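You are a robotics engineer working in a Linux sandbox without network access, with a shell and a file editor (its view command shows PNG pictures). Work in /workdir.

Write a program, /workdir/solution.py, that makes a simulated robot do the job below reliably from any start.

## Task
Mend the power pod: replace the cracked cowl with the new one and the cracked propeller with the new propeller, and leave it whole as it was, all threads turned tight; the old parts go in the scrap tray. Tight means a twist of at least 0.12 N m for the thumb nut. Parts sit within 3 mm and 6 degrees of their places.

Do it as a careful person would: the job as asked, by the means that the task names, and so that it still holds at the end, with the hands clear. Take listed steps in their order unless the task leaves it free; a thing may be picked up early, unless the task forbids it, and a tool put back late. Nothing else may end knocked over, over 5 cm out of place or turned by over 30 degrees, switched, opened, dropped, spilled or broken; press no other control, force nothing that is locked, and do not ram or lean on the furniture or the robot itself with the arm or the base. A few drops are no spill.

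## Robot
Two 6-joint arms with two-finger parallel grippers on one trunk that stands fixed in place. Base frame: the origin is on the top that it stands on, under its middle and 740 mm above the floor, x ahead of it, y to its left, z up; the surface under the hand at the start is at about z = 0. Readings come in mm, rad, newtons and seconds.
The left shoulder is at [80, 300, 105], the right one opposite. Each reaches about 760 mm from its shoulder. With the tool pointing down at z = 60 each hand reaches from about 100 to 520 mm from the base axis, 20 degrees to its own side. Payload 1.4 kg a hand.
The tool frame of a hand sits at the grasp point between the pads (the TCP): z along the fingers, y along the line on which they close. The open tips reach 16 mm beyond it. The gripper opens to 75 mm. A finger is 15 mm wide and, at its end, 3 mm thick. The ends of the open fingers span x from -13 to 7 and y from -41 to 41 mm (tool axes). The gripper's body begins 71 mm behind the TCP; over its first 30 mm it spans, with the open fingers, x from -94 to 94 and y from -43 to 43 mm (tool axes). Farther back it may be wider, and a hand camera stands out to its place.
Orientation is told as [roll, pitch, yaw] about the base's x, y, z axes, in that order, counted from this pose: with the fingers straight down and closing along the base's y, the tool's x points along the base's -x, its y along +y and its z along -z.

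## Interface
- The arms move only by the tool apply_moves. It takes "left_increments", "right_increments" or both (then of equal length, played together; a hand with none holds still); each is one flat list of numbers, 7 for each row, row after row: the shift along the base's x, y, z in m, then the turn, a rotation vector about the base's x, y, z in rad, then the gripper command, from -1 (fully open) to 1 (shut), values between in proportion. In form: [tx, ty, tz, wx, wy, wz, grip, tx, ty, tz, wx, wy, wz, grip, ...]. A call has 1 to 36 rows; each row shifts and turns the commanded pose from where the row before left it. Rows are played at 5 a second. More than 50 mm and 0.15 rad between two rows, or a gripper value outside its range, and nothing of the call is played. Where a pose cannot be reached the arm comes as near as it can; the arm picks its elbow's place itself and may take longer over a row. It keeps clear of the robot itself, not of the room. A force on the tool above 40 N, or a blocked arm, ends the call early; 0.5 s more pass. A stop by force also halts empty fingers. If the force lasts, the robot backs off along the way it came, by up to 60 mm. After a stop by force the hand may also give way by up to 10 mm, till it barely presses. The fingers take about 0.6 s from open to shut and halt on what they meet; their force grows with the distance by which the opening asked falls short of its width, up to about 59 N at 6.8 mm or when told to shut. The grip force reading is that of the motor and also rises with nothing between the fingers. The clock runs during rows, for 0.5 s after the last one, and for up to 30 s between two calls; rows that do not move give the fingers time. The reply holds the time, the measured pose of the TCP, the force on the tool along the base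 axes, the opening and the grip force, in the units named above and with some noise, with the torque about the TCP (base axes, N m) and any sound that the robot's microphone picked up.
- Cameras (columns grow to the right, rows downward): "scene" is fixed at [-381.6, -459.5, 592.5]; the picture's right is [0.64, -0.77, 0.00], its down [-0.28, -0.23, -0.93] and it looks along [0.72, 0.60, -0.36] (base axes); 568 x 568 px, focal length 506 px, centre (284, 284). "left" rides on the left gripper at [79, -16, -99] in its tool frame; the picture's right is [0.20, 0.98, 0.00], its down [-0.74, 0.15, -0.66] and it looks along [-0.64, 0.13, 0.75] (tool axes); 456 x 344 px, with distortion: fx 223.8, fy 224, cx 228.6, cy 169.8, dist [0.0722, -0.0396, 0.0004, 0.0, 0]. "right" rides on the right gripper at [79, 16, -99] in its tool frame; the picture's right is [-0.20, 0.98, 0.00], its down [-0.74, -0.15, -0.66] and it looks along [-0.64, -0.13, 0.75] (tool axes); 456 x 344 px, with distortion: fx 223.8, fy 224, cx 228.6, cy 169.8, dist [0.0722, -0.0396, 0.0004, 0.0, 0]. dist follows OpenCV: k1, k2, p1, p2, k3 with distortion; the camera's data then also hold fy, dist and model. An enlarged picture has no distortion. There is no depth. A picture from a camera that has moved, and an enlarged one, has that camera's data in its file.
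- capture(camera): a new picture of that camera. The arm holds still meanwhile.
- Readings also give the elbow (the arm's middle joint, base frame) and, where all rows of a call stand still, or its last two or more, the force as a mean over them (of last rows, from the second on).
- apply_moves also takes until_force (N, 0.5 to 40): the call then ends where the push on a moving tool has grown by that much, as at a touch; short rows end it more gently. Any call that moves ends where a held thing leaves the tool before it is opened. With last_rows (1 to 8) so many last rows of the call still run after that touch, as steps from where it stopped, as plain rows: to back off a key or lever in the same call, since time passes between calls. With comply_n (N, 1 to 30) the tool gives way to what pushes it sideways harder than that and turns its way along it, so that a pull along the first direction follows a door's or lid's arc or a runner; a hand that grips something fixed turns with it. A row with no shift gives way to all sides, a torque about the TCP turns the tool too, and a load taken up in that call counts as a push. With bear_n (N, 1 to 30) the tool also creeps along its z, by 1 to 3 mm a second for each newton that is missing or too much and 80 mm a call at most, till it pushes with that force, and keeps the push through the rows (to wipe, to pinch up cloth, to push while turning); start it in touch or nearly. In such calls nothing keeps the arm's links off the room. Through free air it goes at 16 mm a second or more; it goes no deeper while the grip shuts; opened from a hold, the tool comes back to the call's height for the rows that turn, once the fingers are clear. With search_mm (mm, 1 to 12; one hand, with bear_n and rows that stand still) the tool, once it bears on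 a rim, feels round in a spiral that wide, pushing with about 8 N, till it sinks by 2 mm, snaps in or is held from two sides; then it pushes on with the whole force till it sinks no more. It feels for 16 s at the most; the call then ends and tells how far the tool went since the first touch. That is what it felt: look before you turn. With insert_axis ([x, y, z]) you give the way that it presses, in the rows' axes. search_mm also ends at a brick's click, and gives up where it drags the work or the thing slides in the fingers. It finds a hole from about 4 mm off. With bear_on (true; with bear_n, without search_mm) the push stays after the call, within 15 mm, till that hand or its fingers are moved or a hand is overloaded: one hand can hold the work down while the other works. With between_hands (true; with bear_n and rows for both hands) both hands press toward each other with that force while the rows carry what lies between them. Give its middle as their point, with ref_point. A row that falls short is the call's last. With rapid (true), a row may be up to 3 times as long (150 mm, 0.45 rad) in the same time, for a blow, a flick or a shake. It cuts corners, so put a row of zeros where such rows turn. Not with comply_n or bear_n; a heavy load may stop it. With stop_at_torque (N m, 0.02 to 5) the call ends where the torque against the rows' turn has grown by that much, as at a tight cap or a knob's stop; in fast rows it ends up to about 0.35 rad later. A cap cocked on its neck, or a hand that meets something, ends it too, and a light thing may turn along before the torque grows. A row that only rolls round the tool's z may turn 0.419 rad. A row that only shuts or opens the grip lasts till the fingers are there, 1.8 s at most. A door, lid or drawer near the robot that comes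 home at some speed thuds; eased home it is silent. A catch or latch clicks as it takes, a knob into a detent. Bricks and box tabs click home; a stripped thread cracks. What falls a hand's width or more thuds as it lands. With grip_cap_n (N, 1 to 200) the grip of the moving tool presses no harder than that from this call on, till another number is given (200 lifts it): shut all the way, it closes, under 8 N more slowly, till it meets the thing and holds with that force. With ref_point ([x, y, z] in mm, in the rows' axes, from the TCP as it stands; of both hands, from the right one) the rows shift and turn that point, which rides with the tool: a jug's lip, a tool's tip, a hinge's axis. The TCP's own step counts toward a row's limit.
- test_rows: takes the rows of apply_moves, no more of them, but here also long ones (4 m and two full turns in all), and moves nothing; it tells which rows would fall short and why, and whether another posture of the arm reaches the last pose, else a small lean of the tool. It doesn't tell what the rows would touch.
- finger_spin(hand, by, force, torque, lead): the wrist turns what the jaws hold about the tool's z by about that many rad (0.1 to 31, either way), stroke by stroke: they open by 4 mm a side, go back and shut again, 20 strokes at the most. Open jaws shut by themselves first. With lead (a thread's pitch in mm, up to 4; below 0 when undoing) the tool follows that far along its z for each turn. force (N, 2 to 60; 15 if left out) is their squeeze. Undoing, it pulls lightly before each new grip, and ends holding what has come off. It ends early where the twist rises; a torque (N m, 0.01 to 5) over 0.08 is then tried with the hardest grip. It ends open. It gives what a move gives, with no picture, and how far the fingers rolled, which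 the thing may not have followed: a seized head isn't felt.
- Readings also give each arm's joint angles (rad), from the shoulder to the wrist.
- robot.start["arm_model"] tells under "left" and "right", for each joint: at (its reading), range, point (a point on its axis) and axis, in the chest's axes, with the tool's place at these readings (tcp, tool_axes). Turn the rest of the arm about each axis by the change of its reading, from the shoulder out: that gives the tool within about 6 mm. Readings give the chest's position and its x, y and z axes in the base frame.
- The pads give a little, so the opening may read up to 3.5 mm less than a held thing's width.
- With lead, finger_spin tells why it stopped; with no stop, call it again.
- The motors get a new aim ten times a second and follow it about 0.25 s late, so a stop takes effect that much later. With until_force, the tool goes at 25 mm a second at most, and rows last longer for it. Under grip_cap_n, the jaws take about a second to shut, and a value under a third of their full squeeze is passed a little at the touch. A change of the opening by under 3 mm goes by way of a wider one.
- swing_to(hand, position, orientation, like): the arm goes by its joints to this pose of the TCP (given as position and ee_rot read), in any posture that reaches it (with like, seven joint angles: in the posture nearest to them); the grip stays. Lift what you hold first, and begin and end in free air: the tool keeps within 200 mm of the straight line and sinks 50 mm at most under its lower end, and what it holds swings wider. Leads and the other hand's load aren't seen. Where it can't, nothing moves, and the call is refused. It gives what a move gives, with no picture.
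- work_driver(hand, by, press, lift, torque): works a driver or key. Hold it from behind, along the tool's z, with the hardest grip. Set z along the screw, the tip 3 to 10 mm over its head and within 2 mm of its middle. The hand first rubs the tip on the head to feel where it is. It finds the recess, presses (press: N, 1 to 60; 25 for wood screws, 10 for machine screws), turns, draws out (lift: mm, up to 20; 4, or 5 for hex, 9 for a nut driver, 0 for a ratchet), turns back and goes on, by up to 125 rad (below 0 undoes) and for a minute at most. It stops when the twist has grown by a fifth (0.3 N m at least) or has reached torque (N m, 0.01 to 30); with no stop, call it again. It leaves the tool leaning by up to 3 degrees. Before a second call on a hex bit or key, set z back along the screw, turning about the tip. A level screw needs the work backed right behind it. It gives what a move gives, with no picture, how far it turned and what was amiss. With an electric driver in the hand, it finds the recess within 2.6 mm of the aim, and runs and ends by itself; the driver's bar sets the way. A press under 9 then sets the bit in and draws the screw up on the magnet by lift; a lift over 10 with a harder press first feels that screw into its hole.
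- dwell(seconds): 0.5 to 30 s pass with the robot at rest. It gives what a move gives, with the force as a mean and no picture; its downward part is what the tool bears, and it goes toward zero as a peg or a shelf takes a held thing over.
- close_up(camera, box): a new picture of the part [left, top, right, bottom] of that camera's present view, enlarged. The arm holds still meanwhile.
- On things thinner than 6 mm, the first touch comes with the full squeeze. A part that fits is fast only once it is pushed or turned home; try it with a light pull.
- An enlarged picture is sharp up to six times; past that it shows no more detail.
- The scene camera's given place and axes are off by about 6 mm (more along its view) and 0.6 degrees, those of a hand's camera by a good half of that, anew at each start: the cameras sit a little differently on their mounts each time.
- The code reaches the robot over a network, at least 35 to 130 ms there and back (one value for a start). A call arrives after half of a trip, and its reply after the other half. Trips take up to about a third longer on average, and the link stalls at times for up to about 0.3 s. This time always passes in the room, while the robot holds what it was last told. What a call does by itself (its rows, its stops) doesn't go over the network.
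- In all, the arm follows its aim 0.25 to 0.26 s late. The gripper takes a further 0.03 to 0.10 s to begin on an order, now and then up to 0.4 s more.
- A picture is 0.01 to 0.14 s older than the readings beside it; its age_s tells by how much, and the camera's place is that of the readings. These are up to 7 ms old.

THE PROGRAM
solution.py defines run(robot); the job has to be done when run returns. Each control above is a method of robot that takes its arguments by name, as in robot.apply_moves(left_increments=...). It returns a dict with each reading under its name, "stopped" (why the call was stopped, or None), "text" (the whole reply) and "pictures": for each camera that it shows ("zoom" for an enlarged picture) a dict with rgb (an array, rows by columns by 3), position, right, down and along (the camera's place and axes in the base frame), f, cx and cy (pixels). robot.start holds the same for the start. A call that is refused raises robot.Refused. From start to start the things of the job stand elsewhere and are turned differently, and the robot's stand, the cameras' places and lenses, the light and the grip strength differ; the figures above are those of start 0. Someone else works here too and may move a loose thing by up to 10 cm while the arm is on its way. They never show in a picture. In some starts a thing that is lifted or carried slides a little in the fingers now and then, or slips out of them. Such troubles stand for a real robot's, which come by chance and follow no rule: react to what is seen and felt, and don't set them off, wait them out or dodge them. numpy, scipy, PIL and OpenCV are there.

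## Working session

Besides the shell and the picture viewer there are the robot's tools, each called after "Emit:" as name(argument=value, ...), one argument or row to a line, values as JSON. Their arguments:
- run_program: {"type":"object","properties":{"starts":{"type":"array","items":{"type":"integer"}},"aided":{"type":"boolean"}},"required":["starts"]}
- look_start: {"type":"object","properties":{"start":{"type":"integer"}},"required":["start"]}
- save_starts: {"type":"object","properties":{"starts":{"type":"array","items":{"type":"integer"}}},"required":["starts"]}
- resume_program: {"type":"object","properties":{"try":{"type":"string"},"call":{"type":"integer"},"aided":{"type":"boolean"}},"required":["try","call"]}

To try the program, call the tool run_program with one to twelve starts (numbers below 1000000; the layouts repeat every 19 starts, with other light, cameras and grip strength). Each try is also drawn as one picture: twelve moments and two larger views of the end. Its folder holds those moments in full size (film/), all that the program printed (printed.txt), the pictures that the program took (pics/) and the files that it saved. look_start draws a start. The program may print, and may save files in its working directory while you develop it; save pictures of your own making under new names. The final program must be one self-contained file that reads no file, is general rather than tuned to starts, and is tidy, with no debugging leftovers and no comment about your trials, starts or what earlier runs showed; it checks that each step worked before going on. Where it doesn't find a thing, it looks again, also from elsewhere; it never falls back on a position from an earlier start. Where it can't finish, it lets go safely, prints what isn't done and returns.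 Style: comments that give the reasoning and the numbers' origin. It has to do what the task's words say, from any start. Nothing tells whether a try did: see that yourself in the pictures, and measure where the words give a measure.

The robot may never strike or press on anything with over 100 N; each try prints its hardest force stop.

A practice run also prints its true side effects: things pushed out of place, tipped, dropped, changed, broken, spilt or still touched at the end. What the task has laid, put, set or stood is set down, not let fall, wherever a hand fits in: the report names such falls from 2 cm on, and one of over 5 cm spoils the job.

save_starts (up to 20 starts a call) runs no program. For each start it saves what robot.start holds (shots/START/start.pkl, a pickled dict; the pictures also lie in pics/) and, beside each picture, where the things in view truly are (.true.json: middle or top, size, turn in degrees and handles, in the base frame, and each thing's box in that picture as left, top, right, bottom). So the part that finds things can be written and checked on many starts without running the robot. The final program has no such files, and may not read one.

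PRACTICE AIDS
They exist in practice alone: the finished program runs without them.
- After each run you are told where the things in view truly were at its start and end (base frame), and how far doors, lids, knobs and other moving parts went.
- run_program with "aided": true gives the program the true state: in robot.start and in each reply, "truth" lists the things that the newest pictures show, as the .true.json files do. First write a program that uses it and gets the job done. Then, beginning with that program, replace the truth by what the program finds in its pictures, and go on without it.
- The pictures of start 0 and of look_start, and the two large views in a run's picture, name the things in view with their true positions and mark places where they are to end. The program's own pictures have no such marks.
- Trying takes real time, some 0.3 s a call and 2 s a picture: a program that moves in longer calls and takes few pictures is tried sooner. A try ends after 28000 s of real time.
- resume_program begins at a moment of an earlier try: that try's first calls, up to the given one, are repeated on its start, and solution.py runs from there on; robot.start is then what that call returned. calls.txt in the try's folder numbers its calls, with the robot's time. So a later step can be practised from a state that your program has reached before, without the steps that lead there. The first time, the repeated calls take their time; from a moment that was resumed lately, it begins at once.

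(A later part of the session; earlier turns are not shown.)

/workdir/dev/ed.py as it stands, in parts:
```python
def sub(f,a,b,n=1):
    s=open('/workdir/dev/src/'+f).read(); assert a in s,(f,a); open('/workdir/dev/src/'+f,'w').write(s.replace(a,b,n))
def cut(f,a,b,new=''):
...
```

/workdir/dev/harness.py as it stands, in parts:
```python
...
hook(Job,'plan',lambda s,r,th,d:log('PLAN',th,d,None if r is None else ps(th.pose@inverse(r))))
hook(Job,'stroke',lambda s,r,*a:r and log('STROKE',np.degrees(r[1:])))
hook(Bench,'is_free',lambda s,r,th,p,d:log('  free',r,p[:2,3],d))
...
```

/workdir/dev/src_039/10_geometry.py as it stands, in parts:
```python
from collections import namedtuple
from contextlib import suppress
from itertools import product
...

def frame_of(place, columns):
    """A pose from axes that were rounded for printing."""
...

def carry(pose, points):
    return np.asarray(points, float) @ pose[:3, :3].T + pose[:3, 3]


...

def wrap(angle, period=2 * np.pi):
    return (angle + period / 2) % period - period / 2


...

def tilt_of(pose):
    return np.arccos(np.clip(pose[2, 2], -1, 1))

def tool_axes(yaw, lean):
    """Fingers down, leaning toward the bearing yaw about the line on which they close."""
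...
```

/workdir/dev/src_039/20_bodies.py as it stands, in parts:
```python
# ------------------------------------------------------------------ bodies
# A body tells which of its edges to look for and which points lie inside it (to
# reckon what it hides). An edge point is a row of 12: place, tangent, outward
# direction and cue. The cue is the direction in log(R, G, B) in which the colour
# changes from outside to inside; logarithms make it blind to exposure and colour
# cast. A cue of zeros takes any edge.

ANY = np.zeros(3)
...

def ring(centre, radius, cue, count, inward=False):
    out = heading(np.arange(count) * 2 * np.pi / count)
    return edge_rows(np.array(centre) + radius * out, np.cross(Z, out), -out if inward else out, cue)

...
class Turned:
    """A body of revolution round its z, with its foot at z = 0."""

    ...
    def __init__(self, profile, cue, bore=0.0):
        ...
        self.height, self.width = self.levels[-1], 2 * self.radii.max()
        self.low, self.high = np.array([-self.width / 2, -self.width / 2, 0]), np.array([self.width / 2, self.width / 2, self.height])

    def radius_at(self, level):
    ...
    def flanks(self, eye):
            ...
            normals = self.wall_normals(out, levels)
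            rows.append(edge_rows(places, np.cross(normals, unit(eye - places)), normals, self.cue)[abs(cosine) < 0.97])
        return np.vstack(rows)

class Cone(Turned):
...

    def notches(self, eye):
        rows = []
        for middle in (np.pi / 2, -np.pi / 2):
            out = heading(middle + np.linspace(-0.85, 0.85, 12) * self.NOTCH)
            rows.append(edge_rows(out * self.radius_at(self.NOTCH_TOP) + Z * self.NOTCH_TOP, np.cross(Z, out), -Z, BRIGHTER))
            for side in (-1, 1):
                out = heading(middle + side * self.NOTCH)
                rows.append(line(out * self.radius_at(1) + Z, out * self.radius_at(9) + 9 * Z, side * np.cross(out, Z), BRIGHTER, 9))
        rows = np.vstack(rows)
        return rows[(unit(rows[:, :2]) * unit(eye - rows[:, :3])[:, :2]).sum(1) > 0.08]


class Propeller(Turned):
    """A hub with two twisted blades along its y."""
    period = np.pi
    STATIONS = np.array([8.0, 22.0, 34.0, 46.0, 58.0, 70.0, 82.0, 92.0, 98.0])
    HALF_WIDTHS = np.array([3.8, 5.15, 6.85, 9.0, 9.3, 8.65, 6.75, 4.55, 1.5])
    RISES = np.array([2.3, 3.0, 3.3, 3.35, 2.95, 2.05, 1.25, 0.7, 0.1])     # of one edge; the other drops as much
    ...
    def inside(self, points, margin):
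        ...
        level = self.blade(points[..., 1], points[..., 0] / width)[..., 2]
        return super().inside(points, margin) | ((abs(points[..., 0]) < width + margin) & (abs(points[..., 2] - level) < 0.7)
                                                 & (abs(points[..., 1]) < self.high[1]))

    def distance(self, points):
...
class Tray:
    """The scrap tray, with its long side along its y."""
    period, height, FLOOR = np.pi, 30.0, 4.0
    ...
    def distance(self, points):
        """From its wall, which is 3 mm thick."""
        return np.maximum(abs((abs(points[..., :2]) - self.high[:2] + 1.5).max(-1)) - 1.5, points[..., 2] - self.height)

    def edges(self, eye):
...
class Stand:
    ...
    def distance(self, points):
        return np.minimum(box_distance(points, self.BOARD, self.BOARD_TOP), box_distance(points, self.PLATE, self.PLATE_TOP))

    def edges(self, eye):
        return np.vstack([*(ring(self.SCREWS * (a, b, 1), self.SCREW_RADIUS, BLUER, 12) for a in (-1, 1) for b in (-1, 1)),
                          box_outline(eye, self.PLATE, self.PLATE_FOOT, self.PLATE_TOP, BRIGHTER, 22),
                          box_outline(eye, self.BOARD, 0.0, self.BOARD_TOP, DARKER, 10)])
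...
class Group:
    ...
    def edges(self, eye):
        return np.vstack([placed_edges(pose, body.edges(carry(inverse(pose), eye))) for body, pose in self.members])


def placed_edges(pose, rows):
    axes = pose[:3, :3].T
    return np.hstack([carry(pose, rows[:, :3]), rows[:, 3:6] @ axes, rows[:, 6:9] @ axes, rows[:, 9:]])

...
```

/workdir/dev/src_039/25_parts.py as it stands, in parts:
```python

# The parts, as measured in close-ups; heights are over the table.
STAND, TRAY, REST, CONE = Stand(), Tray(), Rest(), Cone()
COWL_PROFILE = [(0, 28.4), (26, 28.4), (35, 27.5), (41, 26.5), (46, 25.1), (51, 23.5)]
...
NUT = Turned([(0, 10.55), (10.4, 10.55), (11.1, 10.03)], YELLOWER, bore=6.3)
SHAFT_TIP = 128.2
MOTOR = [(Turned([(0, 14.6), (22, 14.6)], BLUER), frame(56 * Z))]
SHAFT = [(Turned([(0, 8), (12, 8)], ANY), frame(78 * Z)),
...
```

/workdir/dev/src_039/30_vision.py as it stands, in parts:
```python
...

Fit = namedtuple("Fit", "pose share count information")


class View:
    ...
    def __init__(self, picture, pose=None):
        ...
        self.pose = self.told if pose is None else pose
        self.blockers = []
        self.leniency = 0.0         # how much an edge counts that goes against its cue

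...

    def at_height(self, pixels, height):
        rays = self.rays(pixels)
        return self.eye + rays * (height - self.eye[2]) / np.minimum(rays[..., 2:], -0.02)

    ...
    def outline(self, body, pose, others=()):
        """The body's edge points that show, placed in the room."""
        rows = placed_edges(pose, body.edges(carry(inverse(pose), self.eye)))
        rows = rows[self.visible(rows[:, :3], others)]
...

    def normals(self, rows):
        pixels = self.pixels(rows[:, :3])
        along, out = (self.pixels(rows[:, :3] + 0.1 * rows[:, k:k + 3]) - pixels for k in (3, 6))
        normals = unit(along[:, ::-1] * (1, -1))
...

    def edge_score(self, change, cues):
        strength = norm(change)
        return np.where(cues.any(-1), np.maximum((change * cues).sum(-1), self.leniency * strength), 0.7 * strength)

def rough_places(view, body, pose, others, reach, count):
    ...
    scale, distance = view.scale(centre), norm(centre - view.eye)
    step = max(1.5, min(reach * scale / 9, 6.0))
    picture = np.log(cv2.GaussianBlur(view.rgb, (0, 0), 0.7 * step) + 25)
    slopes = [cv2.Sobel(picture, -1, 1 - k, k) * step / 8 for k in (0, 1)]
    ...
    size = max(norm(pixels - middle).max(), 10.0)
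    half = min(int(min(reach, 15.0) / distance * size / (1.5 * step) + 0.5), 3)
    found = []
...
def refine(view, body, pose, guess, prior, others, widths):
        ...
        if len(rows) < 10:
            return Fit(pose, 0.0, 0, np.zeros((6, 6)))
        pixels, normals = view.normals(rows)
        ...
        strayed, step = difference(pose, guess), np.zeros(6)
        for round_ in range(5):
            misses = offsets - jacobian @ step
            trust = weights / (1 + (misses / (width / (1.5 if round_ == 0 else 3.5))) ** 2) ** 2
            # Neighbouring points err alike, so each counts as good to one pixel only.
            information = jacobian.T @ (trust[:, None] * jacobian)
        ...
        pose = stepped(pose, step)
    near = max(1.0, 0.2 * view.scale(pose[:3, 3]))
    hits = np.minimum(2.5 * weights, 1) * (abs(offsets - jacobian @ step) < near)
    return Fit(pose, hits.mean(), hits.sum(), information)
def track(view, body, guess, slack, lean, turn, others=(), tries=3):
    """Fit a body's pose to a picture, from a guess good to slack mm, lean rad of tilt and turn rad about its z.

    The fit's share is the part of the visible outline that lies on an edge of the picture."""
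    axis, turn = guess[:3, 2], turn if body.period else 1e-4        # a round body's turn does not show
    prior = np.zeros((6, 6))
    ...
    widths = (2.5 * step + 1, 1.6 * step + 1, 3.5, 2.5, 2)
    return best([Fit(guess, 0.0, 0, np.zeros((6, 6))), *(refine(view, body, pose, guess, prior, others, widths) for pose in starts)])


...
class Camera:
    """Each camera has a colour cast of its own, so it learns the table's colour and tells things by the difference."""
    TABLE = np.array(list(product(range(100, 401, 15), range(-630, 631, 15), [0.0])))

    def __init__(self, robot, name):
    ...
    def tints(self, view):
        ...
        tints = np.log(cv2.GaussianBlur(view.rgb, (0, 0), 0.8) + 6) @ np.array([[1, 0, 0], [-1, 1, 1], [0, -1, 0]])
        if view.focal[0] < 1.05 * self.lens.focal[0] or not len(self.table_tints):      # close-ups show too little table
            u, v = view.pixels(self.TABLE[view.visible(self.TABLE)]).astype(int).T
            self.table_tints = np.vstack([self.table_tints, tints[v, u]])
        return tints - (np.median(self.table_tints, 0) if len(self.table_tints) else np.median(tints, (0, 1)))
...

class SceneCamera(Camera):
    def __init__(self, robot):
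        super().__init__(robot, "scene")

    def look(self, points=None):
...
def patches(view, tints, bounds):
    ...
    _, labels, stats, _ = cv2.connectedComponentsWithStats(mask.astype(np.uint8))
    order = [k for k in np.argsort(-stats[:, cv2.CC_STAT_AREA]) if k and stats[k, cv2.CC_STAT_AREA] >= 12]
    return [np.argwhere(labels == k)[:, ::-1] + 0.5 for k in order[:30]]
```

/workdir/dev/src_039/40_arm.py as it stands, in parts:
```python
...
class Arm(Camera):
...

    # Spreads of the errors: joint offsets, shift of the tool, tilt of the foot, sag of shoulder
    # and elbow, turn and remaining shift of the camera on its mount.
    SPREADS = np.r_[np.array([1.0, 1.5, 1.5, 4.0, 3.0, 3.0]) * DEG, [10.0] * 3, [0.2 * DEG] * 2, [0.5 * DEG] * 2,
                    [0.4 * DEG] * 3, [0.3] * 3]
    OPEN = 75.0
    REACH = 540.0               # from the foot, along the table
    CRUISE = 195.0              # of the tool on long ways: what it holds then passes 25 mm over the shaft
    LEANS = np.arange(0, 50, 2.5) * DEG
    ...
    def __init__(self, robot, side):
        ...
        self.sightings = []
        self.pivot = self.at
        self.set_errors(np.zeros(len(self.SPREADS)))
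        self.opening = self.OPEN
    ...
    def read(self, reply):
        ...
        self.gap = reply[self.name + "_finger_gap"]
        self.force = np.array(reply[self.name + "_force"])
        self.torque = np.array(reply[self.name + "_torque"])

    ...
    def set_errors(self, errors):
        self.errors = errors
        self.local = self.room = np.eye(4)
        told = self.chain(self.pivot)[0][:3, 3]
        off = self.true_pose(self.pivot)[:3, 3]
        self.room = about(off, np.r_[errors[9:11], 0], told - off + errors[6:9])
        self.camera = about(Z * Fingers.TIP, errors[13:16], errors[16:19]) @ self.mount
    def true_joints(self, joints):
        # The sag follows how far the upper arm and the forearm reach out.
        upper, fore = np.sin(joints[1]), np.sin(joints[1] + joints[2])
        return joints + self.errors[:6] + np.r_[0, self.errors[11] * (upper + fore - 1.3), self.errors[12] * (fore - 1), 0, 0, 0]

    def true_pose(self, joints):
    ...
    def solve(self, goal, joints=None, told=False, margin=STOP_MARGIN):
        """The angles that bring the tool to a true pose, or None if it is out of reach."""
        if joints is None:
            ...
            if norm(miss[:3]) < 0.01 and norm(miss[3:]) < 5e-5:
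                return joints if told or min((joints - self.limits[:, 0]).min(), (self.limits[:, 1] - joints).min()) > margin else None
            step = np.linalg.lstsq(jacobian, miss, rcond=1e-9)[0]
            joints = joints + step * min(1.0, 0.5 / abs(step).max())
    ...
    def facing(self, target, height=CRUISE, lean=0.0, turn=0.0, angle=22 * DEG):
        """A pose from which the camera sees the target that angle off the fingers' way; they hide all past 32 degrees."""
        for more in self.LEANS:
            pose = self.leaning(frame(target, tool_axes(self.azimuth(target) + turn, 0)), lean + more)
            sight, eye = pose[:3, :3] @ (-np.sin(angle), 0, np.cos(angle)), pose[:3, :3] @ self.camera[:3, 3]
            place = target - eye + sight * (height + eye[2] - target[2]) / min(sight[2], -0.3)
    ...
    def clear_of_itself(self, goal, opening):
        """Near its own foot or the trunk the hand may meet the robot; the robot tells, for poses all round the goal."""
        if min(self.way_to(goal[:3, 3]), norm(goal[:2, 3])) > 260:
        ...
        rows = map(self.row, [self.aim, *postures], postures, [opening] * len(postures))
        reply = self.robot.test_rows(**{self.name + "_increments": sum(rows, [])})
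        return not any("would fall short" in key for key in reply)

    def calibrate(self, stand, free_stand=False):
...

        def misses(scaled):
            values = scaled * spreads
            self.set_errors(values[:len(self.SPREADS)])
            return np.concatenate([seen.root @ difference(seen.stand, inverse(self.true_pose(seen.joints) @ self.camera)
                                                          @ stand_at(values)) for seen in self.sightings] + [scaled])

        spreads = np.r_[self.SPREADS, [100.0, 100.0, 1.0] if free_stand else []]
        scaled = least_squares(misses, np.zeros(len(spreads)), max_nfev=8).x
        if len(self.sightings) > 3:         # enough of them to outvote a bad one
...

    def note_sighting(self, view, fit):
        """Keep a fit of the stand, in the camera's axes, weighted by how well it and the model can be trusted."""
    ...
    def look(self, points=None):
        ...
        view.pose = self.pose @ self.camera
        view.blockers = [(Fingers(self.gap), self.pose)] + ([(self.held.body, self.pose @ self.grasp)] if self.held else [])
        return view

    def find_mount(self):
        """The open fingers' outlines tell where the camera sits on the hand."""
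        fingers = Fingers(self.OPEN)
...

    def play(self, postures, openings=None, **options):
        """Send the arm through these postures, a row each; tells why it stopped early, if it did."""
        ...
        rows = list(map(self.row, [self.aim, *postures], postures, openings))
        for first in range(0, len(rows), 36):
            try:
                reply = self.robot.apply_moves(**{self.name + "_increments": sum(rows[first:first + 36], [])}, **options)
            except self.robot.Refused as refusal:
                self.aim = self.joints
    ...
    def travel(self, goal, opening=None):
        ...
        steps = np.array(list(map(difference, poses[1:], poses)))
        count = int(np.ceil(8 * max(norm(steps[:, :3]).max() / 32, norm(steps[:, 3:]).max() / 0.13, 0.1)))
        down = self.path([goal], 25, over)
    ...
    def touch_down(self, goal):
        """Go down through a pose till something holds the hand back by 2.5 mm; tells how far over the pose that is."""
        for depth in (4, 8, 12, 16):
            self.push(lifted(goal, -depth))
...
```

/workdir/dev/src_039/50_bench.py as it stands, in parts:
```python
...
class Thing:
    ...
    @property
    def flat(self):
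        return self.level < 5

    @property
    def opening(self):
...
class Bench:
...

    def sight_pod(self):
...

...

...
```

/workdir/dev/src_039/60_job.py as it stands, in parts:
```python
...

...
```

```bash
cd /workdir/dev; cat > /tmp/e.py <<'E'
import sys; sys.path.insert(0,'/workdir/dev')
from ed import sub,cut
f='10_geometry.py'
sub(f,'''from collections import namedtuple
''','''"""Mend the power pod: a new cowl and a new propeller go on, and the cracked ones into the scrap tray.

As its leaflet shows, the pod is taken apart from the top (cone, thumb nut, washer, propeller, backplate, cowl)
and built up again in the reverse order. The parts that are used again wait on free spots of the table.

The bores have a quarter of a millimetre of play, while the arms' readings are off by millimetres and degrees. So:
- things are found by their colour, then measured by fitting their outline to a close-up;
- an arm is calibrated on the pod's stand before it works;
- heights are found by touch, and the last millimetre over the shaft by pecking at it.

Each step is checked by sight, feel or sound. After a mishap the part is sought again and the step is repeated.
"""

from collections import namedtuple
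''')
cut(f,"def tilt_of(pose):","def tool_axes","")
sub(f,'''def frame_of(place, columns):''','''def frame_of(place, columns):''')
sub(f,'''def wrap(angle, period=2 * np.pi):
''','''def wrap(angle, period=2 * np.pi):
    """The angle less as many periods as bring it nearest to zero."""
''')
sub(f,'''def carry(pose, points):
''','''def carry(pose, points):
    """Points of the pose's frame, told in the outer one."""
''')

f='20_bodies.py'
sub(f,'''# A body tells which of its edges to look for and which points lie inside it (to
# reckon what it hides). An edge point is a row of 12: place, tangent, outward
# direction and cue. The cue is the direction in log(R, G, B) in which the colour
# changes from outside to inside; logarithms make it blind to exposure and colour
# cast. A cue of zeros takes any edge.
''','''# In its own frame, a body tells which of its edges to look for from an eye, which points lie inside it (to reckon
# what it hides), how far points are from it (to keep clear), and the box from low to high that holds it.
# All sizes are measured from close-ups and from the fingers' gap on the parts.
#
# An edge point is a row of 12: place, tangent, outward direction and cue. The cue is the direction in log(R, G, B)
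# in which the colour changes from the wooden table to the body; logarithms make it blind to exposure and colour
# cast. A cue of zeros takes any edge.
''')
sub(f,'''def ring(centre, radius, cue, count, inward=False):''','''def ring(centre, radius, cue, count):''')
sub(f,"-out if inward else out, cue)","out, cue)")
sub(f,'''        self.low, self.high = np.array([-self.width / 2, -self.width / 2, 0]), np.array([self.width / 2, self.width / 2, self.height])
''','''        self.high = np.array([self.width / 2, self.width / 2, self.height])
        self.low = self.high * (-1, -1, 0)
''')
sub(f,'''    """A body of revolution round its z, with its foot at z = 0."""''','''    """A body of revolution round its z, with its foot at z = 0; the profile lists (level, radius)."""''')
sub(f,'''            rows.append(edge_rows(places, np.cross(normals, unit(eye - places)), normals, self.cue)[abs(cosine) < 0.97])
''','''            tangents = np.cross(normals, unit(eye - places))
            rows.append(edge_rows(places, tangents, normals, self.cue)[abs(cosine) < 0.97])
''')
cut(f,"    def notches(self, eye):","class Propeller",'''    def notches(self, eye):
        """The edges of the notch that faces the eye; the dark backplate or a shadow shows through it."""
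        def on_wall(out, level):
            return out * self.radius_at(level) + level * Z

        rows = []
        for middle in (np.pi / 2, -np.pi / 2):
            out = heading(middle + np.linspace(-0.85, 0.85, 12) * self.NOTCH)
            rows.append(edge_rows(on_wall(out, self.NOTCH_TOP), np.cross(Z, out), -Z, BRIGHTER))
            for side in (-1, 1):
                out = heading(middle + side * self.NOTCH)
                rows.append(line(on_wall(out, 1), on_wall(out, 9), side * np.cross(out, Z), BRIGHTER, 9))
        rows = np.vstack(rows)
        return rows[(unit(rows[:, :2]) * unit(eye - rows[:, :3])[:, :2]).sum(1) > 0.08]


''')
sub(f,'''        return super().inside(points, margin) | ((abs(points[..., 0]) < width + margin) & (abs(points[..., 2] - level) < 0.7)
                                                 & (abs(points[..., 1]) < self.high[1]))
''','''        over_blade = (abs(points[..., 0]) < width + margin) & (abs(points[..., 1]) < self.high[1])
        return super().inside(points, margin) | (over_blade & (abs(points[..., 2] - level) < 0.7))
''')
sub(f,'''    """The scrap tray, with its long side along its y."""''','''    """The scrap tray, with its long side along its y. It is too shallow to hide much."""''')
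sub(f,'''        return np.maximum(abs((abs(points[..., :2]) - self.high[:2] + 1.5).max(-1)) - 1.5, points[..., 2] - self.height)
''','''        beyond = (abs(points[..., :2]) - self.high[:2]).max(-1)
        return np.maximum(abs(beyond + 1.5) - 1.5, points[..., 2] - self.height)
''')
sub(f,'''        return np.minimum(box_distance(points, self.BOARD, self.BOARD_TOP), box_distance(points, self.PLATE, self.PLATE_TOP))
''','''        return np.minimum(box_distance(points, self.BOARD, self.BOARD_TOP),
                          box_distance(points, self.PLATE, self.PLATE_TOP))
''')
sub(f,'''        return np.vstack([*(ring(self.SCREWS * (a, b, 1), self.SCREW_RADIUS, BLUER, 12) for a in (-1, 1) for b in (-1, 1)),
                          box_outline(eye, self.PLATE''','''        screws = [ring(self.SCREWS * signs, self.SCREW_RADIUS, BLUER, 12) for signs in product((-1, 1), (-1, 1), [1])]
        return np.vstack([*screws, box_outline(eye, self.PLATE''')
sub(f,'''        return np.vstack([placed_edges(pose, body.edges(carry(inverse(pose), eye))) for body, pose in self.members])


def placed_edges(pose, rows):
    axes = pose[:3, :3].T
''','''        return np.vstack([placed_edges(body, pose, eye) for body, pose in self.members])


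def placed_edges(body, pose, eye):
    rows, axes = body.edges(carry(inverse(pose), eye)), pose[:3, :3].T
''')

f='25_parts.py'
sub(f,"# The parts, as measured in close-ups; heights are over the table.\n","")
sub(f,"SHAFT_TIP = 128.2\n","# What stays on the stand, with the heights over the table.\nSHAFT_TIP = 128.2\n")

f='30_vision.py'
sub(f,'''Fit = namedtuple("Fit", "pose share count information")
''','''# Share and count are of the visible outline's points that lie on an edge of the picture.
Fit = namedtuple("Fit", "pose share count information", defaults=(0.0, 0, np.zeros((6, 6))))
''')
sub(f,"return Fit(pose, 0.0, 0, np.zeros((6, 6)))","return Fit(pose)")
sub(f,"        self.blockers = []\n","        self.blockers = []          # the hand and what it holds\n")
sub(f,"rows = placed_edges(pose, body.edges(carry(inverse(pose), self.eye)))","rows = placed_edges(body, pose, self.eye)")
sub(f,'''    def at_height(self, pixels, height):
''','''    def at_height(self, pixels, height):
        """Where the pixels' rays meet the level plane at that height."""
''')
sub(f,'''    def normals(self, rows):
''','''    def normals(self, rows):
        """The edge points in the picture, and their outward normals there."""
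''')
sub(f,'''    def edge_score(self, change, cues):
''','''    def edge_score(self, change, cues):
        """How far a change of colour goes the cue's way; without a cue it counts a little less, whatever its way."""
''')
sub(f,'''    step = max(1.5, min(reach * scale / 9, 6.0))
''','''    step = np.clip(reach * scale / 9, 1.5, 6.0)
''')
sub(f,'''    half = min(int(min(reach, 15.0)''','''    # A body nearer or farther than guessed, by up to 15 mm, shows larger or smaller.
    half = min(int(min(reach, 15.0)''')
sub(f,'''        for round_ in range(5):
            misses = offsets - jacobian @ step
            trust = weights / (1 + (misses / (width / (1.5 if round_ == 0 else 3.5))) ** 2) ** 2
''','''        for tolerance in width / np.r_[1.5, [3.5] * 4]:
            misses = offsets - jacobian @ step
            trust = weights / (1 + (misses / tolerance) ** 2) ** 2
''')
sub(f,'''    near = max(1.0, 0.2 * view.scale(pose[:3, 3]))
''','''    near = max(1.0, 0.2 * view.scale(pose[:3, 3]))          # a pixel, or the 0.2 mm that the models are good to
''')
sub(f,'''    """Fit a body's pose to a picture, from a guess good to slack mm, lean rad of tilt and turn rad about its z.

    The fit's share is the part of the visible outline that lies on an edge of the picture."""
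''','''    """Fit a body's pose to a picture, from a guess good to slack mm, lean rad of tilt and turn rad about its z."""
''')
sub(f,'''    return best([Fit(guess, 0.0, 0, np.zeros((6, 6))), *(refine(view, body, pose, guess, prior, others, widths) for pose in starts)])
''','''    return best([Fit(guess), *(refine(view, body, pose, guess, prior, others, widths) for pose in starts)])
''')
sub(f,'''    """Each camera has a colour cast of its own, so it learns the table's colour and tells things by the difference."""
    TABLE =''','''    """Each camera has a colour cast of its own, so it learns the table's colour and tells things by the difference."""
    # Where the colour is sampled: the table before the robot is mostly bare, so the median is that of the wood.
    GROUND =''')
sub(f,'''        if view.focal[0] < 1.05 * self.lens.focal[0] or not len(self.table_tints):      # close-ups show too little table
            u, v = view.pixels(self.TABLE[view.visible(self.TABLE)]).astype(int).T
''','''        if view.focal[0] < 1.05 * self.lens.focal[0] or not len(self.table_tints):      # close-ups show little table
            u, v = view.pixels(self.GROUND[view.visible(self.GROUND)]).astype(int).T
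''')
sub(f,'''class SceneCamera(Camera):
''','''class SceneCamera(Camera):
    """The fixed camera; its lens keeps the corrected place."""

''')
sub(f,'''    order = [k for k in np.argsort(-stats[:, cv2.CC_STAT_AREA]) if k and stats[k, cv2.CC_STAT_AREA] >= 12]
''','''    areas = stats[:, cv2.CC_STAT_AREA]
    order = [k for k in np.argsort(-areas) if k and areas[k] >= 12]     # the washer, 1 m off, still covers 50 pixels
''')

f='40_arm.py'
sub(f,'''    # Spreads of the errors: joint offsets, shift of the tool, tilt of the foot, sag of shoulder
    # and elbow, turn and remaining shift of the camera on its mount.
''','''    # Spreads of the errors, from the robot's data (2 to 6 degrees, mostly in the wrist): joint offsets, shift of the
    # tool, tilt of the foot, sag of shoulder and elbow, turn and remaining shift of the camera on its mount.
''')
sub(f,"    REACH = 540.0               # from the foot, along the table\n","    REACH = 540.0               # from the foot along the table, with the fingers still pointing downward\n")
sub(f,"        self.force = np.array(reply[self.name + \"_force\"])\n","")
sub(f,'''        self.pivot = self.at
        self.set_errors''','''        self.set_errors''')
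sub(f,'''        self.errors = errors
        self.local = self.room = np.eye(4)
        told = self.chain(self.pivot)[0][:3, 3]
        off = self.true_pose(self.pivot)[:3, 3]
''','''        """The whole arm is shifted so that joint offsets turn the tool in its first place but do not move it there."""
        self.errors = errors
        self.local = self.room = np.eye(4)      # local takes up what error is left where the arm works just now
        told, off = self.first_tool[:3, 3], self.true_pose(self.at)[:3, 3]
''')
sub(f,'''        # The sag follows how far the upper arm and the forearm reach out.
''','''        # The sag follows how far the upper arm and the forearm reach out, counted from the usual posture.
''')
sub(f,'''        return joints + self.errors[:6] + np.r_[0, self.errors[11] * (upper + fore - 1.3), self.errors[12] * (fore - 1), 0, 0, 0]
''','''        sag = self.errors[11:13] * (upper + fore - 1.3, fore - 1)
        return joints + self.errors[:6] + np.r_[0, sag, 0, 0, 0]
''')
sub(f,'''        """The angles that bring the tool to a true pose, or None if it is out of reach."""''','''        """The angles that bring the tool to a true pose (or to one as the robot tells it), or None if out of reach."""''')
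sub(f,'''                return joints if told or min((joints - self.limits[:, 0]).min(), (self.limits[:, 1] - joints).min()) > margin else None
''','''                room = np.minimum(joints - self.limits[:, 0], self.limits[:, 1] - joints).min()
                return joints if told or room > margin else None
''')
sub(f,'''        """A pose from which the camera sees the target that angle off the fingers' way; they hide all past 32 degrees."""
''','''        """A pose from which the camera sees the target that angle off the fingers' way; they hide all past 32 degrees.

        The hand keeps 160 mm from its foot, so as not to meet the upper arm."""
''')
sub(f,'''        """A pose from which the camera sees the target that angle off the fingers' way; they hide all past 32 degrees.
''','''        """A pose from which the camera sees the target that angle off the fingers' way; they hide all past 32 degrees.
''')
sub(f,'''        """Near its own foot or the trunk the hand may meet the robot; the robot tells, for poses all round the goal."""''','''        """Near its foot or the trunk the hand may meet the robot; the robot tells, for poses all round the goal."""''')
cut(f,"        def misses(scaled):","        spreads = np.r_",'''        def misses(scaled):
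            values = scaled * spreads
            self.set_errors(values[:len(self.SPREADS)])
            expected = (inverse(self.true_pose(seen.joints) @ self.camera) @ stand_at(values) for seen in self.sightings)
            return np.concatenate([*(seen.root @ difference(seen.stand, pose)
                                     for seen, pose in zip(self.sightings, expected)), scaled])

''')
sub(f,'''            expected = (inverse(self.true_pose(seen.joints) @ self.camera) @ stand_at(values) for seen in self.sightings)
            return np.concatenate([*(seen.root @ difference(seen.stand, pose)
                                     for seen, pose in zip(self.sightings, expected)), scaled])
''','''            return np.concatenate([*(self.miss(sighting, stand_at(values)) for sighting in self.sightings), scaled])
''')
sub(f,'''    def note_sighting(self, view, fit):''','''    def miss(self, sighting, stand):
        """How far a sighting is from what the model expects, in its own spreads."""
        camera = self.true_pose(sighting.joints) @ self.camera
        return sighting.root @ difference(sighting.stand, inverse(camera) @ stand)

    def note_sighting(self, view, fit):''')
sub(f,'''        view.blockers = [(Fingers(self.gap), self.pose)] + ([(self.held.body, self.pose @ self.grasp)] if self.held else [])
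''','''        view.blockers = [(Fingers(self.gap), self.pose)]
        if self.held:
            view.blockers.append((self.held.body, self.pose @ self.grasp))
''')
sub(f,'''        """The open fingers' outlines tell where the camera sits on the hand."""''','''        """The open fingers' outlines tell where the camera sits on the hand; its given place is some 3 mm off."""''')
sub(f,'''                reply = self.robot.apply_moves(**{self.name + "_increments": sum(rows[first:first + 36], [])}, **options)
''','''                reply = self.robot.apply_moves(**self.increments(rows[first:first + 36]), **options)
''')
sub(f,'''        reply = self.robot.test_rows(**{self.name + "_increments": sum(rows, [])})
''','''        reply = self.robot.test_rows(**self.increments(rows))
''')
sub(f,'''    def play(self, postures, openings=None, **options):''','''    def increments(self, rows):
        return {self.name + "_increments": sum(rows, [])}

    def play(self, postures, openings=None, **options):''')
sub(f,"        for first in range(0, len(rows), 36):\n","        for first in range(0, len(rows), 36):       # a call takes no more\n")
sub(f,'''        count = int(np.ceil(8 * max(''','''        # 32 mm and 0.13 rad a row stay under the limits of 50 mm and 0.15 rad where the way curves most.
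        count = int(np.ceil(8 * max(''')
sub(f,'''        """Go down through a pose till something holds the hand back by 2.5 mm; tells how far over the pose that is."""
''','''        """Go down through a pose till the hand is held back by more than its own lag; tells how far over it that is."""
''')
E
python3 /tmp/e.py && python3 build.py && awk 'length>120{print FILENAME":"FNR": "length}' src/[1-4]*.py; cat src/50_bench.py | sed -n 45,135p
```

```text
        return -6 < gap - 2 * self.body.radius_at(self.level) < 1.5

    def __str__(self):
        return self.name


class Bench:
    """What is known of the things on the table, and the looking that keeps it true."""

    # Views of the stand that calibrate an arm: height, lean, turn, and angle off the fingers' way.
    SIGHTINGS = [(210, 8, 0, 26), (170, 0, 0, 38), (190, 20, 0, 18), (190, 10, 45, 24), (190, 10, -45, 24), (180, 0, 0, 32)]
    # Places to look at when a thing is sought; each view spans about 500 by 250 mm of the table.
    SURVEY = np.array(list(product((210, 350, 480), (-480, -240, 0, 240, 480), [0.0])))

    def __init__(self, robot):
        self.scene = SceneCamera(robot)
        self.arms = [Arm(robot, "left"), Arm(robot, "right")]
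        self.arm = None             # the one at work
        self.stand = None
        self.rest = None            # its pose, once the new propeller is off it
        # The cone is gripped over the blades, a cowl low enough to be on its straight wall.
        self.cone = Thing("cone", CONE, WHITE, POD, seat=99.0, level=12.5)
        self.nut = Thing("thumb nut", NUT, BRASS, POD, seat=114.0, level=3.0)
        self.washer = Thing("washer", WASHER, GREY, POD, seat=108.0, level=2.5)
        self.old_propeller = Thing("cracked propeller", OLD_PROPELLER, GREY, POD, seat=99.0)
        self.backplate = Thing("backplate", BACKPLATE, BLACK, POD, seat=91.0)
        self.old_cowl = Thing("cracked cowl", OLD_COWL, RED, POD, seat=36.0, level=18.0)
        self.new_cowl = Thing("new cowl", NEW_COWL, YELLOW, TABLE, seat=36.0, level=18.0)
        self.new_propeller = Thing("new propeller", NEW_PROPELLER, ORANGE, TABLE, seat=99.0, level=2.5, floor=Rest.PIN_FOOT)
        self.tray = Thing("scrap tray", TRAY, GREEN, TABLE)
        self.things = [self.cone, self.nut, self.washer, self.old_propeller, self.backplate, self.old_cowl,
                       self.new_cowl, self.new_propeller, self.tray]

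    def seated(self, thing, yaw=None):
        """A part's pose on the pod. The blades lie along the stand, as in the leaflet's view from above."""
        return upright(self.stand[:3, 3] + thing.seat * Z, yaw_of(self.stand) if yaw is None else yaw)

    def pod(self):
        """The pod as it stands, in the stand's frame, without the blades, which may have turned."""
        parts = [(thing.body, frame(thing.seat * Z)) for thing in self.things
                 if thing.place == POD and not isinstance(thing.body, Propeller)]
        return Group([(STAND, frame()), *MOTOR, *SHAFT, *parts])

    def bodies(self, but=None):
        found = [(thing.body, thing.pose) for thing in self.things
                 if thing is not but and thing.pose is not None and thing.place != HAND]
        if self.stand is not None:
            found += [(body, self.stand @ pose) for body, pose in [(STAND, frame()), *MOTOR, *SHAFT]]
        return found + ([] if self.rest is None else [(REST, self.rest)])

    # The arms

    def arm_for(self, *points):
        """The arm nearest to the points, of those that get to the pod: no other can be calibrated."""
        able = [arm for arm in self.arms if self.stand is None or arm.way_to(self.stand[:3, 3]) < arm.REACH]
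        return min(able or self.arms, key=lambda arm: max(map(arm.way_to, points)))

    def use(self, arm):
        """Only one arm works at a time; the other waits on its own side."""
        if self.arm not in (None, arm):
            self.withdraw()
        self.arm = arm
        if self.stand is not None and len(arm.sightings) < len(self.SIGHTINGS):
            self.calibrate()

    def withdraw(self):
        arm = self.arm
        aside = np.sign(arm.foot[1]) * 25 * DEG
        arm.travel(arm.at_height(frame(arm.foot + 210 * heading(aside), tool_axes(aside, 0)), arm.CRUISE), arm.OPEN)

    def calibrate(self):
        """Sight the stand from several sides. The first arm to do so also settles where the stand is."""
        arm, mounted = self.arm, False
        arm.sightings = []
        first = not any(other.sightings for other in self.arms)
        for height, *angles in self.SIGHTINGS * 2:
            goal = arm.facing(self.stand[:3, 3] + 40 * Z, height, *np.radians(angles))
            arm.move(goal, pace=25) if arm.sightings else arm.travel(goal, arm.OPEN)
            mounted = mounted or arm.find_mount()
            pod = self.pod()
            view = arm.look(corners_of(pod, self.stand, 5 if arm.sightings else 45))
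            if arm.sightings:
                fit = track(view, pod, self.stand, 10, 1.5 * DEG, 1.5 * DEG)
            else:
                # The wrist's readings may be off by up to 10 degrees, which tilts and turns the whole view.
                across = heading(arm.azimuth(self.stand[:3, 3]) + np.pi / 2)
                guesses = [about(self.stand[:3, 3] + 50 * Z, (pitch * across + turn * Z) * DEG) @ self.stand
                           for pitch in (-6, 0, 6) for turn in (-7, 0, 7)]
                fit = best(track(view, pod, guess, 60, 4 * DEG, 4 * DEG, tries=1) for guess in guesses)
            if fit.share > 0.5:
                arm.note_sighting(view, fit)
```

```bash
cd /workdir/dev; cat > /tmp/e.py <<'E'
import sys; sys.path.insert(0,'/workdir/dev')
from ed import sub,cut
sub('10_geometry.py',"The bores have a quarter of a millimetre of play, while the arms' readings are off by millimetres and degrees. So:","The bores have 0.3 mm of play round the shaft, while the arms' readings are off by millimetres and degrees. So:")
f='50_bench.py'
sub(f,'''    def flat(self):
''','''    def flat(self):
        """Whether it is gripped so low that the fingertips nearly touch what it lies on."""
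''')
sub(f,'''        """Of the fingers round it. Those round a hub stay narrow enough to land on the propeller's rest, 32 mm wide."""''',
'''        """The fingers' gap round it. Round a hub it stays so narrow that they land on the 32 mm wide rest."""''')
sub(f,'''(190, 20, 0, 18), (190, 10, 45, 24), (190''','''(190, 20, 0, 18),
                 (190, 10, 45, 24), (190''')
sub(f,'''        # The cone is gripped over the blades, a cowl low enough to be on its straight wall.
''','''        # A seat is the top of the part below; the cone's is the backplate, and the cowl's the stand's plate.
        # The cone is gripped over the blades, a cowl low enough to be on its straight wall.
''')
sub(f,'''seat=99.0, level=2.5, floor=Rest.PIN_FOOT)''','''seat=99.0, level=2.5,
                                   floor=Rest.PIN_FOOT)''')
sub(f,'''    def bodies(self, but=None):
''','''    def bodies(self, but=None):
        """All that is known to stand on the table, each with its pose."""
''')
sub(f,'''    def withdraw(self):
''','''    def withdraw(self):
        """Take the hand up and back toward its own foot, clear of the work and of the other arm."""
''')
sub(f,'''        arm.travel(arm.at_height(frame(arm.foot + 210 * heading(aside), tool_axes(aside, 0)), arm.CRUISE), arm.OPEN)
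''','''        home = frame(arm.foot + 210 * heading(aside), tool_axes(aside, 0))
        arm.travel(arm.at_height(home, arm.CRUISE), arm.OPEN)
''')
cut(f,"    def calibrate(self):","    def sight_pod(self):",'''    def calibrate(self):
        """Sight the stand from several sides. The first arm to do so also settles where the stand is."""
        arm, pod, mounted = self.arm, self.pod(), False
        arm.sightings = []
        first = not any(other.sightings for other in self.arms)
        for height, *angles in self.SIGHTINGS * 2:
            goal = arm.facing(self.stand[:3, 3] + 40 * Z, height, *np.radians(angles))
            if arm.sightings:
                arm.move(goal, pace=25)
            else:
                arm.travel(goal, arm.OPEN)
            mounted = mounted or arm.find_mount()
            view = arm.look(corners_of(pod, self.stand, 5 if arm.sightings else 45))
            if arm.sightings:
                fit = track(view, pod, self.stand, 10, 1.5 * DEG, 1.5 * DEG)
            else:
                # The wrist's readings may be off by 10 degrees, which tilts and turns the whole view.
                across = heading(arm.azimuth(self.stand[:3, 3]) + np.pi / 2)
                guesses = [about(self.stand[:3, 3] + 50 * Z, (pitch * across + turn * Z) * DEG) @ self.stand
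                           for pitch in (-6, 0, 6) for turn in (-7, 0, 7)]
                fit = best(track(view, pod, guess, 60, 4 * DEG, 4 * DEG, tries=1) for guess in guesses)
            if fit.share > 0.5:
                arm.note_sighting(view, fit)
                self.stand = arm.calibrate(self.stand, first)
            if len(arm.sightings) == len(self.SIGHTINGS):
                return
        raise Trouble(f"the {arm.name} hand's camera does not make out the pod")

''')
sub(f,'''            if 0.2 < size < 1.6 and middle[0] > 0 and min(arm.way_to(middle) for arm in self.arms) < Arm.REACH + 100:
''','''            near = middle[0] > 0 and min(arm.way_to(middle) for arm in self.arms) < Arm.REACH + 100
            if near and 0.2 < size < 1.6:       # a part of it may be hidden, or its shadow may have its tint
''')
sub(f,'''    def aimed_at(self, target, turn=0.0):
''','''    def aimed_at(self, target, turn=0.0):
        """The working arm, once its camera is over that point."""
''')
sub(f,'''    def search(self, thing):
''','''    def search(self, thing):
        """Look from one place after another till the thing is found."""
''')
sub(f,'''        """Whether the hand's camera shows bare table round the thing's pose, or else the tray's floor with its lettering."""
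''','''        """Whether the hand's camera shows bare table for the thing and the fingers, or the tray's lettered floor."""
''')

f='60_job.py'
sub(f,'''    OVER_SHAFT = SHAFT_TIP + 6.0
''','''    OVER_SHAFT = SHAFT_TIP + 6.0        # for a part's foot: twice what its height in the fingers may be off by
''')
sub(f,'''    THREAD = 6.0                # mm, and as many turns: from where the nut takes the thread to where it is tight
    # N m as read: the 0.12 asked for, on top of the most that the wrist's friction adds. The fingers slip at 0.85.
''','''    THREAD = 6.0                # mm, and at a pitch of 1 as many turns: from where the nut takes to where it is tight
    # N m as read: the 0.12 asked for, on top of the few tenths that the wrist's friction may add. It is well under
    # the 0.85 at which the fingers slip (two pads, 57 N each, friction 0.7, radius 10.5 mm).
''')
sub(f,'''        """The tool's pose on a thing. Leaning, the near corner of the fingertips is lowest, so the grip moves toward it."""
        axes, tip = tool_axes(yaw, lean), np.array([5 * np.sin(lean), 0, Fingers.TIP])
        return frame(pose[:3, 3] + (thing.level + (Fingers.NEAR - tip[0]) * np.sin(lean)) * Z - axes @ tip, axes)
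''','''        """The tool's pose on a thing. A leaning fingertip is lowest at its near corner, so the grip moves toward it."""
        axes, tip = tool_axes(yaw, lean), np.array([5 * np.sin(lean), 0, Fingers.TIP])
        level = thing.level + (Fingers.NEAR - tip[0]) * np.sin(lean)
        return frame(pose[:3, 3] + level * Z - axes @ tip, axes)
''')
cut(f,"        points = carry(tool, Fingers(thing.opening).hull())","    def turn_on_shaft(",'''        points = carry(tool, Fingers(thing.opening).hull())
        if thing.place == HAND or pose is not thing.pose:       # it needs room itself where it is to go
            sides = np.array(list(product((-1, 1), np.linspace(-1, 1, 15), [0])))
            points = np.vstack([points, carry(pose, sides * thing.body.high)])
        return (all(distance_to(*other, points) > 4 for other in self.bodies(but=thing))
                and arm.reaches([lifted(tool, -10), lifted(tool, thing.headroom)], spare)
                and arm.clear_of_itself(tool, thing.opening))

''')
sub(f,"if thing.place == HAND or pose is not thing.pose:       # it","if pose is not thing.pose:          # it")
sub(f,'''        """The turn from its seat in which a part can pass the shaft's tip. Lean gains height only to a hand that faces outward."""
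''','''        """The turn from its seat in which a part can pass the shaft's tip, or None.

        Leaning gains height only to a hand that faces outward, which one across the seated blades does not."""
''')
sub(f,'''            point = spot[:3, 3]
            yaws = arm.azimuth(point)''','''            point = spot[:3, 3]
            if any(norm(point - other) < 45 for other in self.cluttered):
                continue
            yaws = arm.azimuth(point)''')
sub(f,"                if all(norm(point - other) > 45 for other in self.cluttered) and self.workable(","                if self.workable(")
sub(f,'''        self.search(thing) if seen is None else self.note(thing, seen)
''','''        if seen is None:
            self.search(thing)
        else:
            self.note(thing, seen)
''')
sub(f,'''            if over > 4.5:
''','''            if over > 4.5:          # more than a picture errs by, and less than the thinnest part is high
''')
sub(f,'''            tipped = [about(arm.pose[:3, 3], angle * arm.pose[:3, 1]) @ guess for angle in np.radians([-16, -8, 0, 8, 16])]
''','''            tipped = [arm.pose @ frame(axes=rotation(angle * DEG * Y)) @ arm.grasp for angle in (-16, -8, 0, 8, 16)]
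''')
sub(f,'''        """A picture tells a part's direction finely but its distance only to 3 mm; a height known by touch settles that."""''',
'''        """A picture tells a part's direction finely, its distance only to 3 mm; a height known by touch settles it."""''')
sub(f,'''            self.cluttered += [pose[:3, 3]] if destination == TABLE else []
''','''            if destination == TABLE:
                self.cluttered.append(pose[:3, 3])
''')
sub(f,'''        if arm.touch_down(tool) > 11:
''','''        if arm.touch_down(tool) > 11:
            self.cluttered.append(pose[:3, 3])
''')
sub(f,'''        """How far the fingertips reach below the held part's foot: they land first then, and the part sinks the rest."""''',
'''        """How far the fingertips reach below the held part's foot: they land first, and the part sinks the rest."""''')
sub(f,'''    def release(self, thing, place):
''','''    def release(self, thing, place):
        """Ease off the pressure, open just enough, and draw the fingers straight up."""
''')
sub(f,'''        arm.travel(arm.at_height(over @ inverse(arm.grasp), (over @ inverse(arm.grasp))[2, 3] + 6))
''','''        tool = over @ inverse(arm.grasp)
        arm.travel(arm.at_height(tool, tool[2, 3] + 6))
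''')
sub(f,'''                arm.aim = arm.joints
                arm.push(frame(shift + 3.5 * Z) @ aim @ inverse(arm.grasp))
''','''                arm.move(frame(shift + 3.5 * Z) @ aim @ inverse(arm.grasp), pace=4)
''')
sub(f,'''                shift -= 0.5 * off * (1, 1, 0)
''','''                shift -= 0.5 * off * (1, 1, 0)      # the joints' lag is half steady, half chance
''')
sub(f,'''    def press_home(self, seat):
''','''    def press_home(self, seat):
        """Press ever harder, 6 to 14 N, till the part is as near its seat as its height in the fingers is known."""
''')
sub(f,'''        shakes = [about(pose[:3, 3], twist * np.sin(2 * phase) * Z, circle * np.sin(phase) * heading(4 * phase) - phase / 2 * Z)
                  for phase in phases]
''','''        shifts = [circle * np.sin(phase) * heading(4 * phase) - phase / 2 * Z for phase in phases]
        shakes = [about(pose[:3, 3], twist * np.sin(2 * phase) * Z, shift) for phase, shift in zip(phases, shifts)]
''')
sub(f,'''    # The thumb nut. The robot's own finger_spin sinks onto the washer here, so the strokes are made by hand.
''','''    # The thumb nut. The fingertips have only 3 mm over the washer, and the hand may have to lean to get this high.
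    # So the strokes turn round the shaft itself, through the calibrated model, and not round the tool's axis.
''')
sub(f,'''        """The grip on the seated nut, and how far the hand can swing to each side of it while rising by so much."""
''','''        """The grip on the seated nut, how far the hand can swing to each side and rise by so much, and the row's turn."""
''')
sub(f,'''        """The grip on the seated nut, how far the hand can swing to each side and rise by so much, and the row's turn."""
''','''        """The grip on the seated nut, the swing to each side that leaves room for this rise, and the turn of a row."""
''')
sub(f,'''                return tool, swing, lean
''','''                return tool, swing, 0.35 / (1 + lean / (20 * DEG))      # a leaning wrist goes a long way round
''')
sub(f,'''        goals = [about(self.stand[:3, 3], angle * Z, rise * Z) @ tool for angle, rise in np.linspace(start, end, count + 1)[1:]]
''','''        goals = [about(self.stand[:3, 3], angle * Z, rise * Z) @ tool
                 for angle, rise in np.linspace(start, end, count + 1)[1:]]
''')
sub(f,'''    def go_to_nut(self, tool, angle):
''','''    def go_to_nut(self, tool, angle):
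        """Lower the open fingers round the nut, and swing them to where the first stroke begins."""
''')
sub(f,'''        tool, swing, lean = self.stroke(self.THREAD + 2)
        quick = 0.35 / (1 + lean / (20 * DEG))      # a leaning wrist goes a long way round
''','''        tool, swing, quick = self.stroke(self.THREAD + 2)
''')
sub(f,'''        tool, swing, lean = self.stroke(3)
        quick = 0.35 / (1 + lean / (20 * DEG))
''','''        tool, swing, quick = self.stroke(3)
''')
sub(f,'''            rows = [arm.aim, *self.arc(tool, start, end, quick if turns else 0.12)]
''','''            rows = [arm.aim, *self.arc(tool, start, end, quick if turns else 0.12)]     # it is tight at first
''')
sub(f,'''            if arm.pose[2, 3] - before > 3.5:
''','''            if arm.pose[2, 3] - before > 3.5:       # of the 6 mm pulled; on its thread it gives by 2 at most
''')
sub(f,'''            rows = self.arc(tool, (swing, 0), (-swing, -0.5), quick if turns + swing / np.pi < self.THREAD - 0.7 else 0.11)
''','''            loose = turns + swing / np.pi < self.THREAD - 0.7
            rows = self.arc(tool, (swing, 0), (-swing, -0.5), quick if loose else 0.11)
''')
cut(f,"    def transfer(self, thing, destination):","    def recover(self):",'''    def deliver(self, thing, destination):
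        ends = [thing.pose, {POD: self.stand, SCRAP: self.tray.pose, TABLE: thing.pose}[destination]]
        self.use(self.arm_for(*(pose[:3, 3] for pose in ends)))
        if thing is self.nut and thing.place == POD:
            self.unscrew()
        else:
            self.fetch(thing, destination)
        if destination == POD:
            self.put_on(thing)
        else:
            self.set_down(thing, destination)

    def transfer(self, thing, destination):
        """Get a thing to its destination; after a mishap, from wherever it has got to."""
        delivered = False
        for attempt in range(5):
            try:
                if attempt:
                    self.recover()
                    if thing.place == TABLE:
                        self.search(thing)
                # A part that has only fallen onto the pod is taken off and put on properly.
                if not delivered and (thing.place != destination or destination == POD):
                    self.deliver(thing, destination)
                    delivered = True
                if thing is self.nut and destination == POD:
                    self.tighten()
                return
            except Trouble as trouble:
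                print(f"Trouble with the {thing}: {trouble}.")
        raise Trouble(f"the {thing} could not be got {destination}")

''')
sub(f,'''    except Trouble as trouble:
        print(f"Stopped: {trouble}.")
''','''    except (Trouble, robot.Refused) as trouble:
        print(f"Stopped: {trouble}.")
''')
E
python3 /tmp/e.py && python3 build.py && awk 'length>120{print FILENAME":"FNR": "length}' src/*.py; sed -i "s/log('STROKE',np.degrees(r\[1:\]))/log('STROKE',np.degrees(r[1]),r[2])/" harness.py; python3 -c "import core"; grep -h -B1 -A0 "unscrew/push" ../runs/03[5-9]_start*/log.txt | head -12 | cut -c1-150
```

```text
[69 129s]     mv unscrew 12 [368.2 305.2 137.1] [  0.7  -0.6 100.1] F [1.4 0.3 0.7] Tz -0.07 gap 19.8  
[70 130s]     mv unscrew/push 3 [367.5 305.  137.6] [  0.9  -0.6 100.2] F [-2.  -1.1 -7.4] Tz -0.01 gap 19.8  
--
[73 138s]     mv unscrew 12 [367.7 305.2 138. ] [  0.8  -1.1 100.2] F [-1.5 -1.  -1.1] Tz 0.04 gap 20.1  
[74 139s]     mv unscrew/push 3 [367.4 304.3 138.5] [  0.9  -1.1 100.1] F [-4.4  0.2 -5.7] Tz -0.01 gap 20.1  
--
[77 146s]     mv unscrew 12 [368.  304.8 138.6] [  0.2  -1.  100.2] F [ 0.2 -0.3 -0.5] Tz 0.0 gap 19.1  
[78 147s]     mv unscrew/push 3 [367.7 305.  143.1] [  0.2  -1.  100.3] F [-1.5  0.1 -1.8] Tz 0.02 gap 19.1  
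--
[71 129s]     mv unscrew 12 [319.6  56.8 136.7] [ 0.2 -0.8 56.3] F [ 4.  -2.7  2.4] Tz -0.05 gap 19.1  
[72 130s]     mv unscrew/push 3 [318.5  56.9 136.8] [ 0.7 -0.8 56.3] F [-3.   2.3 -5.8] Tz 0.02 gap 19.1  
--
```

```bash
cd /workdir/dev; python3 - <<'E'
import glob,re,numpy as np
held=[];free=[]
for f in glob.glob('../runs/03[4-9]_start*/log.txt'):
    L=open(f).read().splitlines()
    for i,l in enumerate(L):
        if 'mv unscrew/push' in l:
            z=lambda s:float(re.findall(r'\[(.*?)\]',s)[1].split()[2])
            (free if 'lift' in L[i+1] else held).append(z(l)-z(L[i-1]))
print(len(held),np.percentile(held,[0,50,95,100]),len(free),np.percentile(free,[0,5,50,100]))
E
python3 build.py final; cat > /tmp/t.py <<'E'
import sys,pickle,glob,re; sys.path.insert(0,'/workdir/dev')
import harness,core
from core import *
from dbg import ps
run='/workdir/runs/039_start2'; worst=0
for f in sorted(glob.glob(run+'/fits/*.pkl'))[::3]:
    tag,v,b,guess,fit,a,k=pickle.load(open(f,'rb')); v.rgb=v.rgb.astype(np.float32)
    f2=harness._track(v,b,guess,*a,**k); print(tag,round(fit.share,2),round(f2.share,2),np.abs(difference(f2.pose,fit.pose)[:3]).max().round(3),end=' | ')
E
python3 /tmp/t.py; wc /workdir/solution.py
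```

```text
98 [-0.7   0.15  3.1   3.5 ] 41 [3.5 3.5 4.5 6.1]
ex scene pod 0.72 0.72 0.0 | cal 0.88 0.88 0.0 | cal 0.77 0.77 0.0 | ex left new cowl 0.9 0.9 0.0 | pod 0.81 0.81 0.0 | pod 0.82 0.82 0.0 | pod 0.84 0.84 0.0 | pod 0.83 0.83 0.0 | hold 0.83 0.83 0.0 | hold 0.91 0.91 0.0 | ex left scrap tray 0.65 0.65 0.0 | ex left new cowl 0.77 0.77 0.0 | ex left backplate 0.06 0.06 0.0 | hold 0.83 0.83 0.0 | ex left new propeller 0.78 0.78 0.0 | pod 0.89 0.89 0.0 | ex left washer 0.91 0.91 0.0 | ex left thumb nut 0.04 0.04 0.0 | hold 0.63 0.63 0.0 | ex left cone 0.07 0.07 0.0 | hold 0.72 0.72 0.0 |  1792 11524 91322 /workdir/solution.py
```

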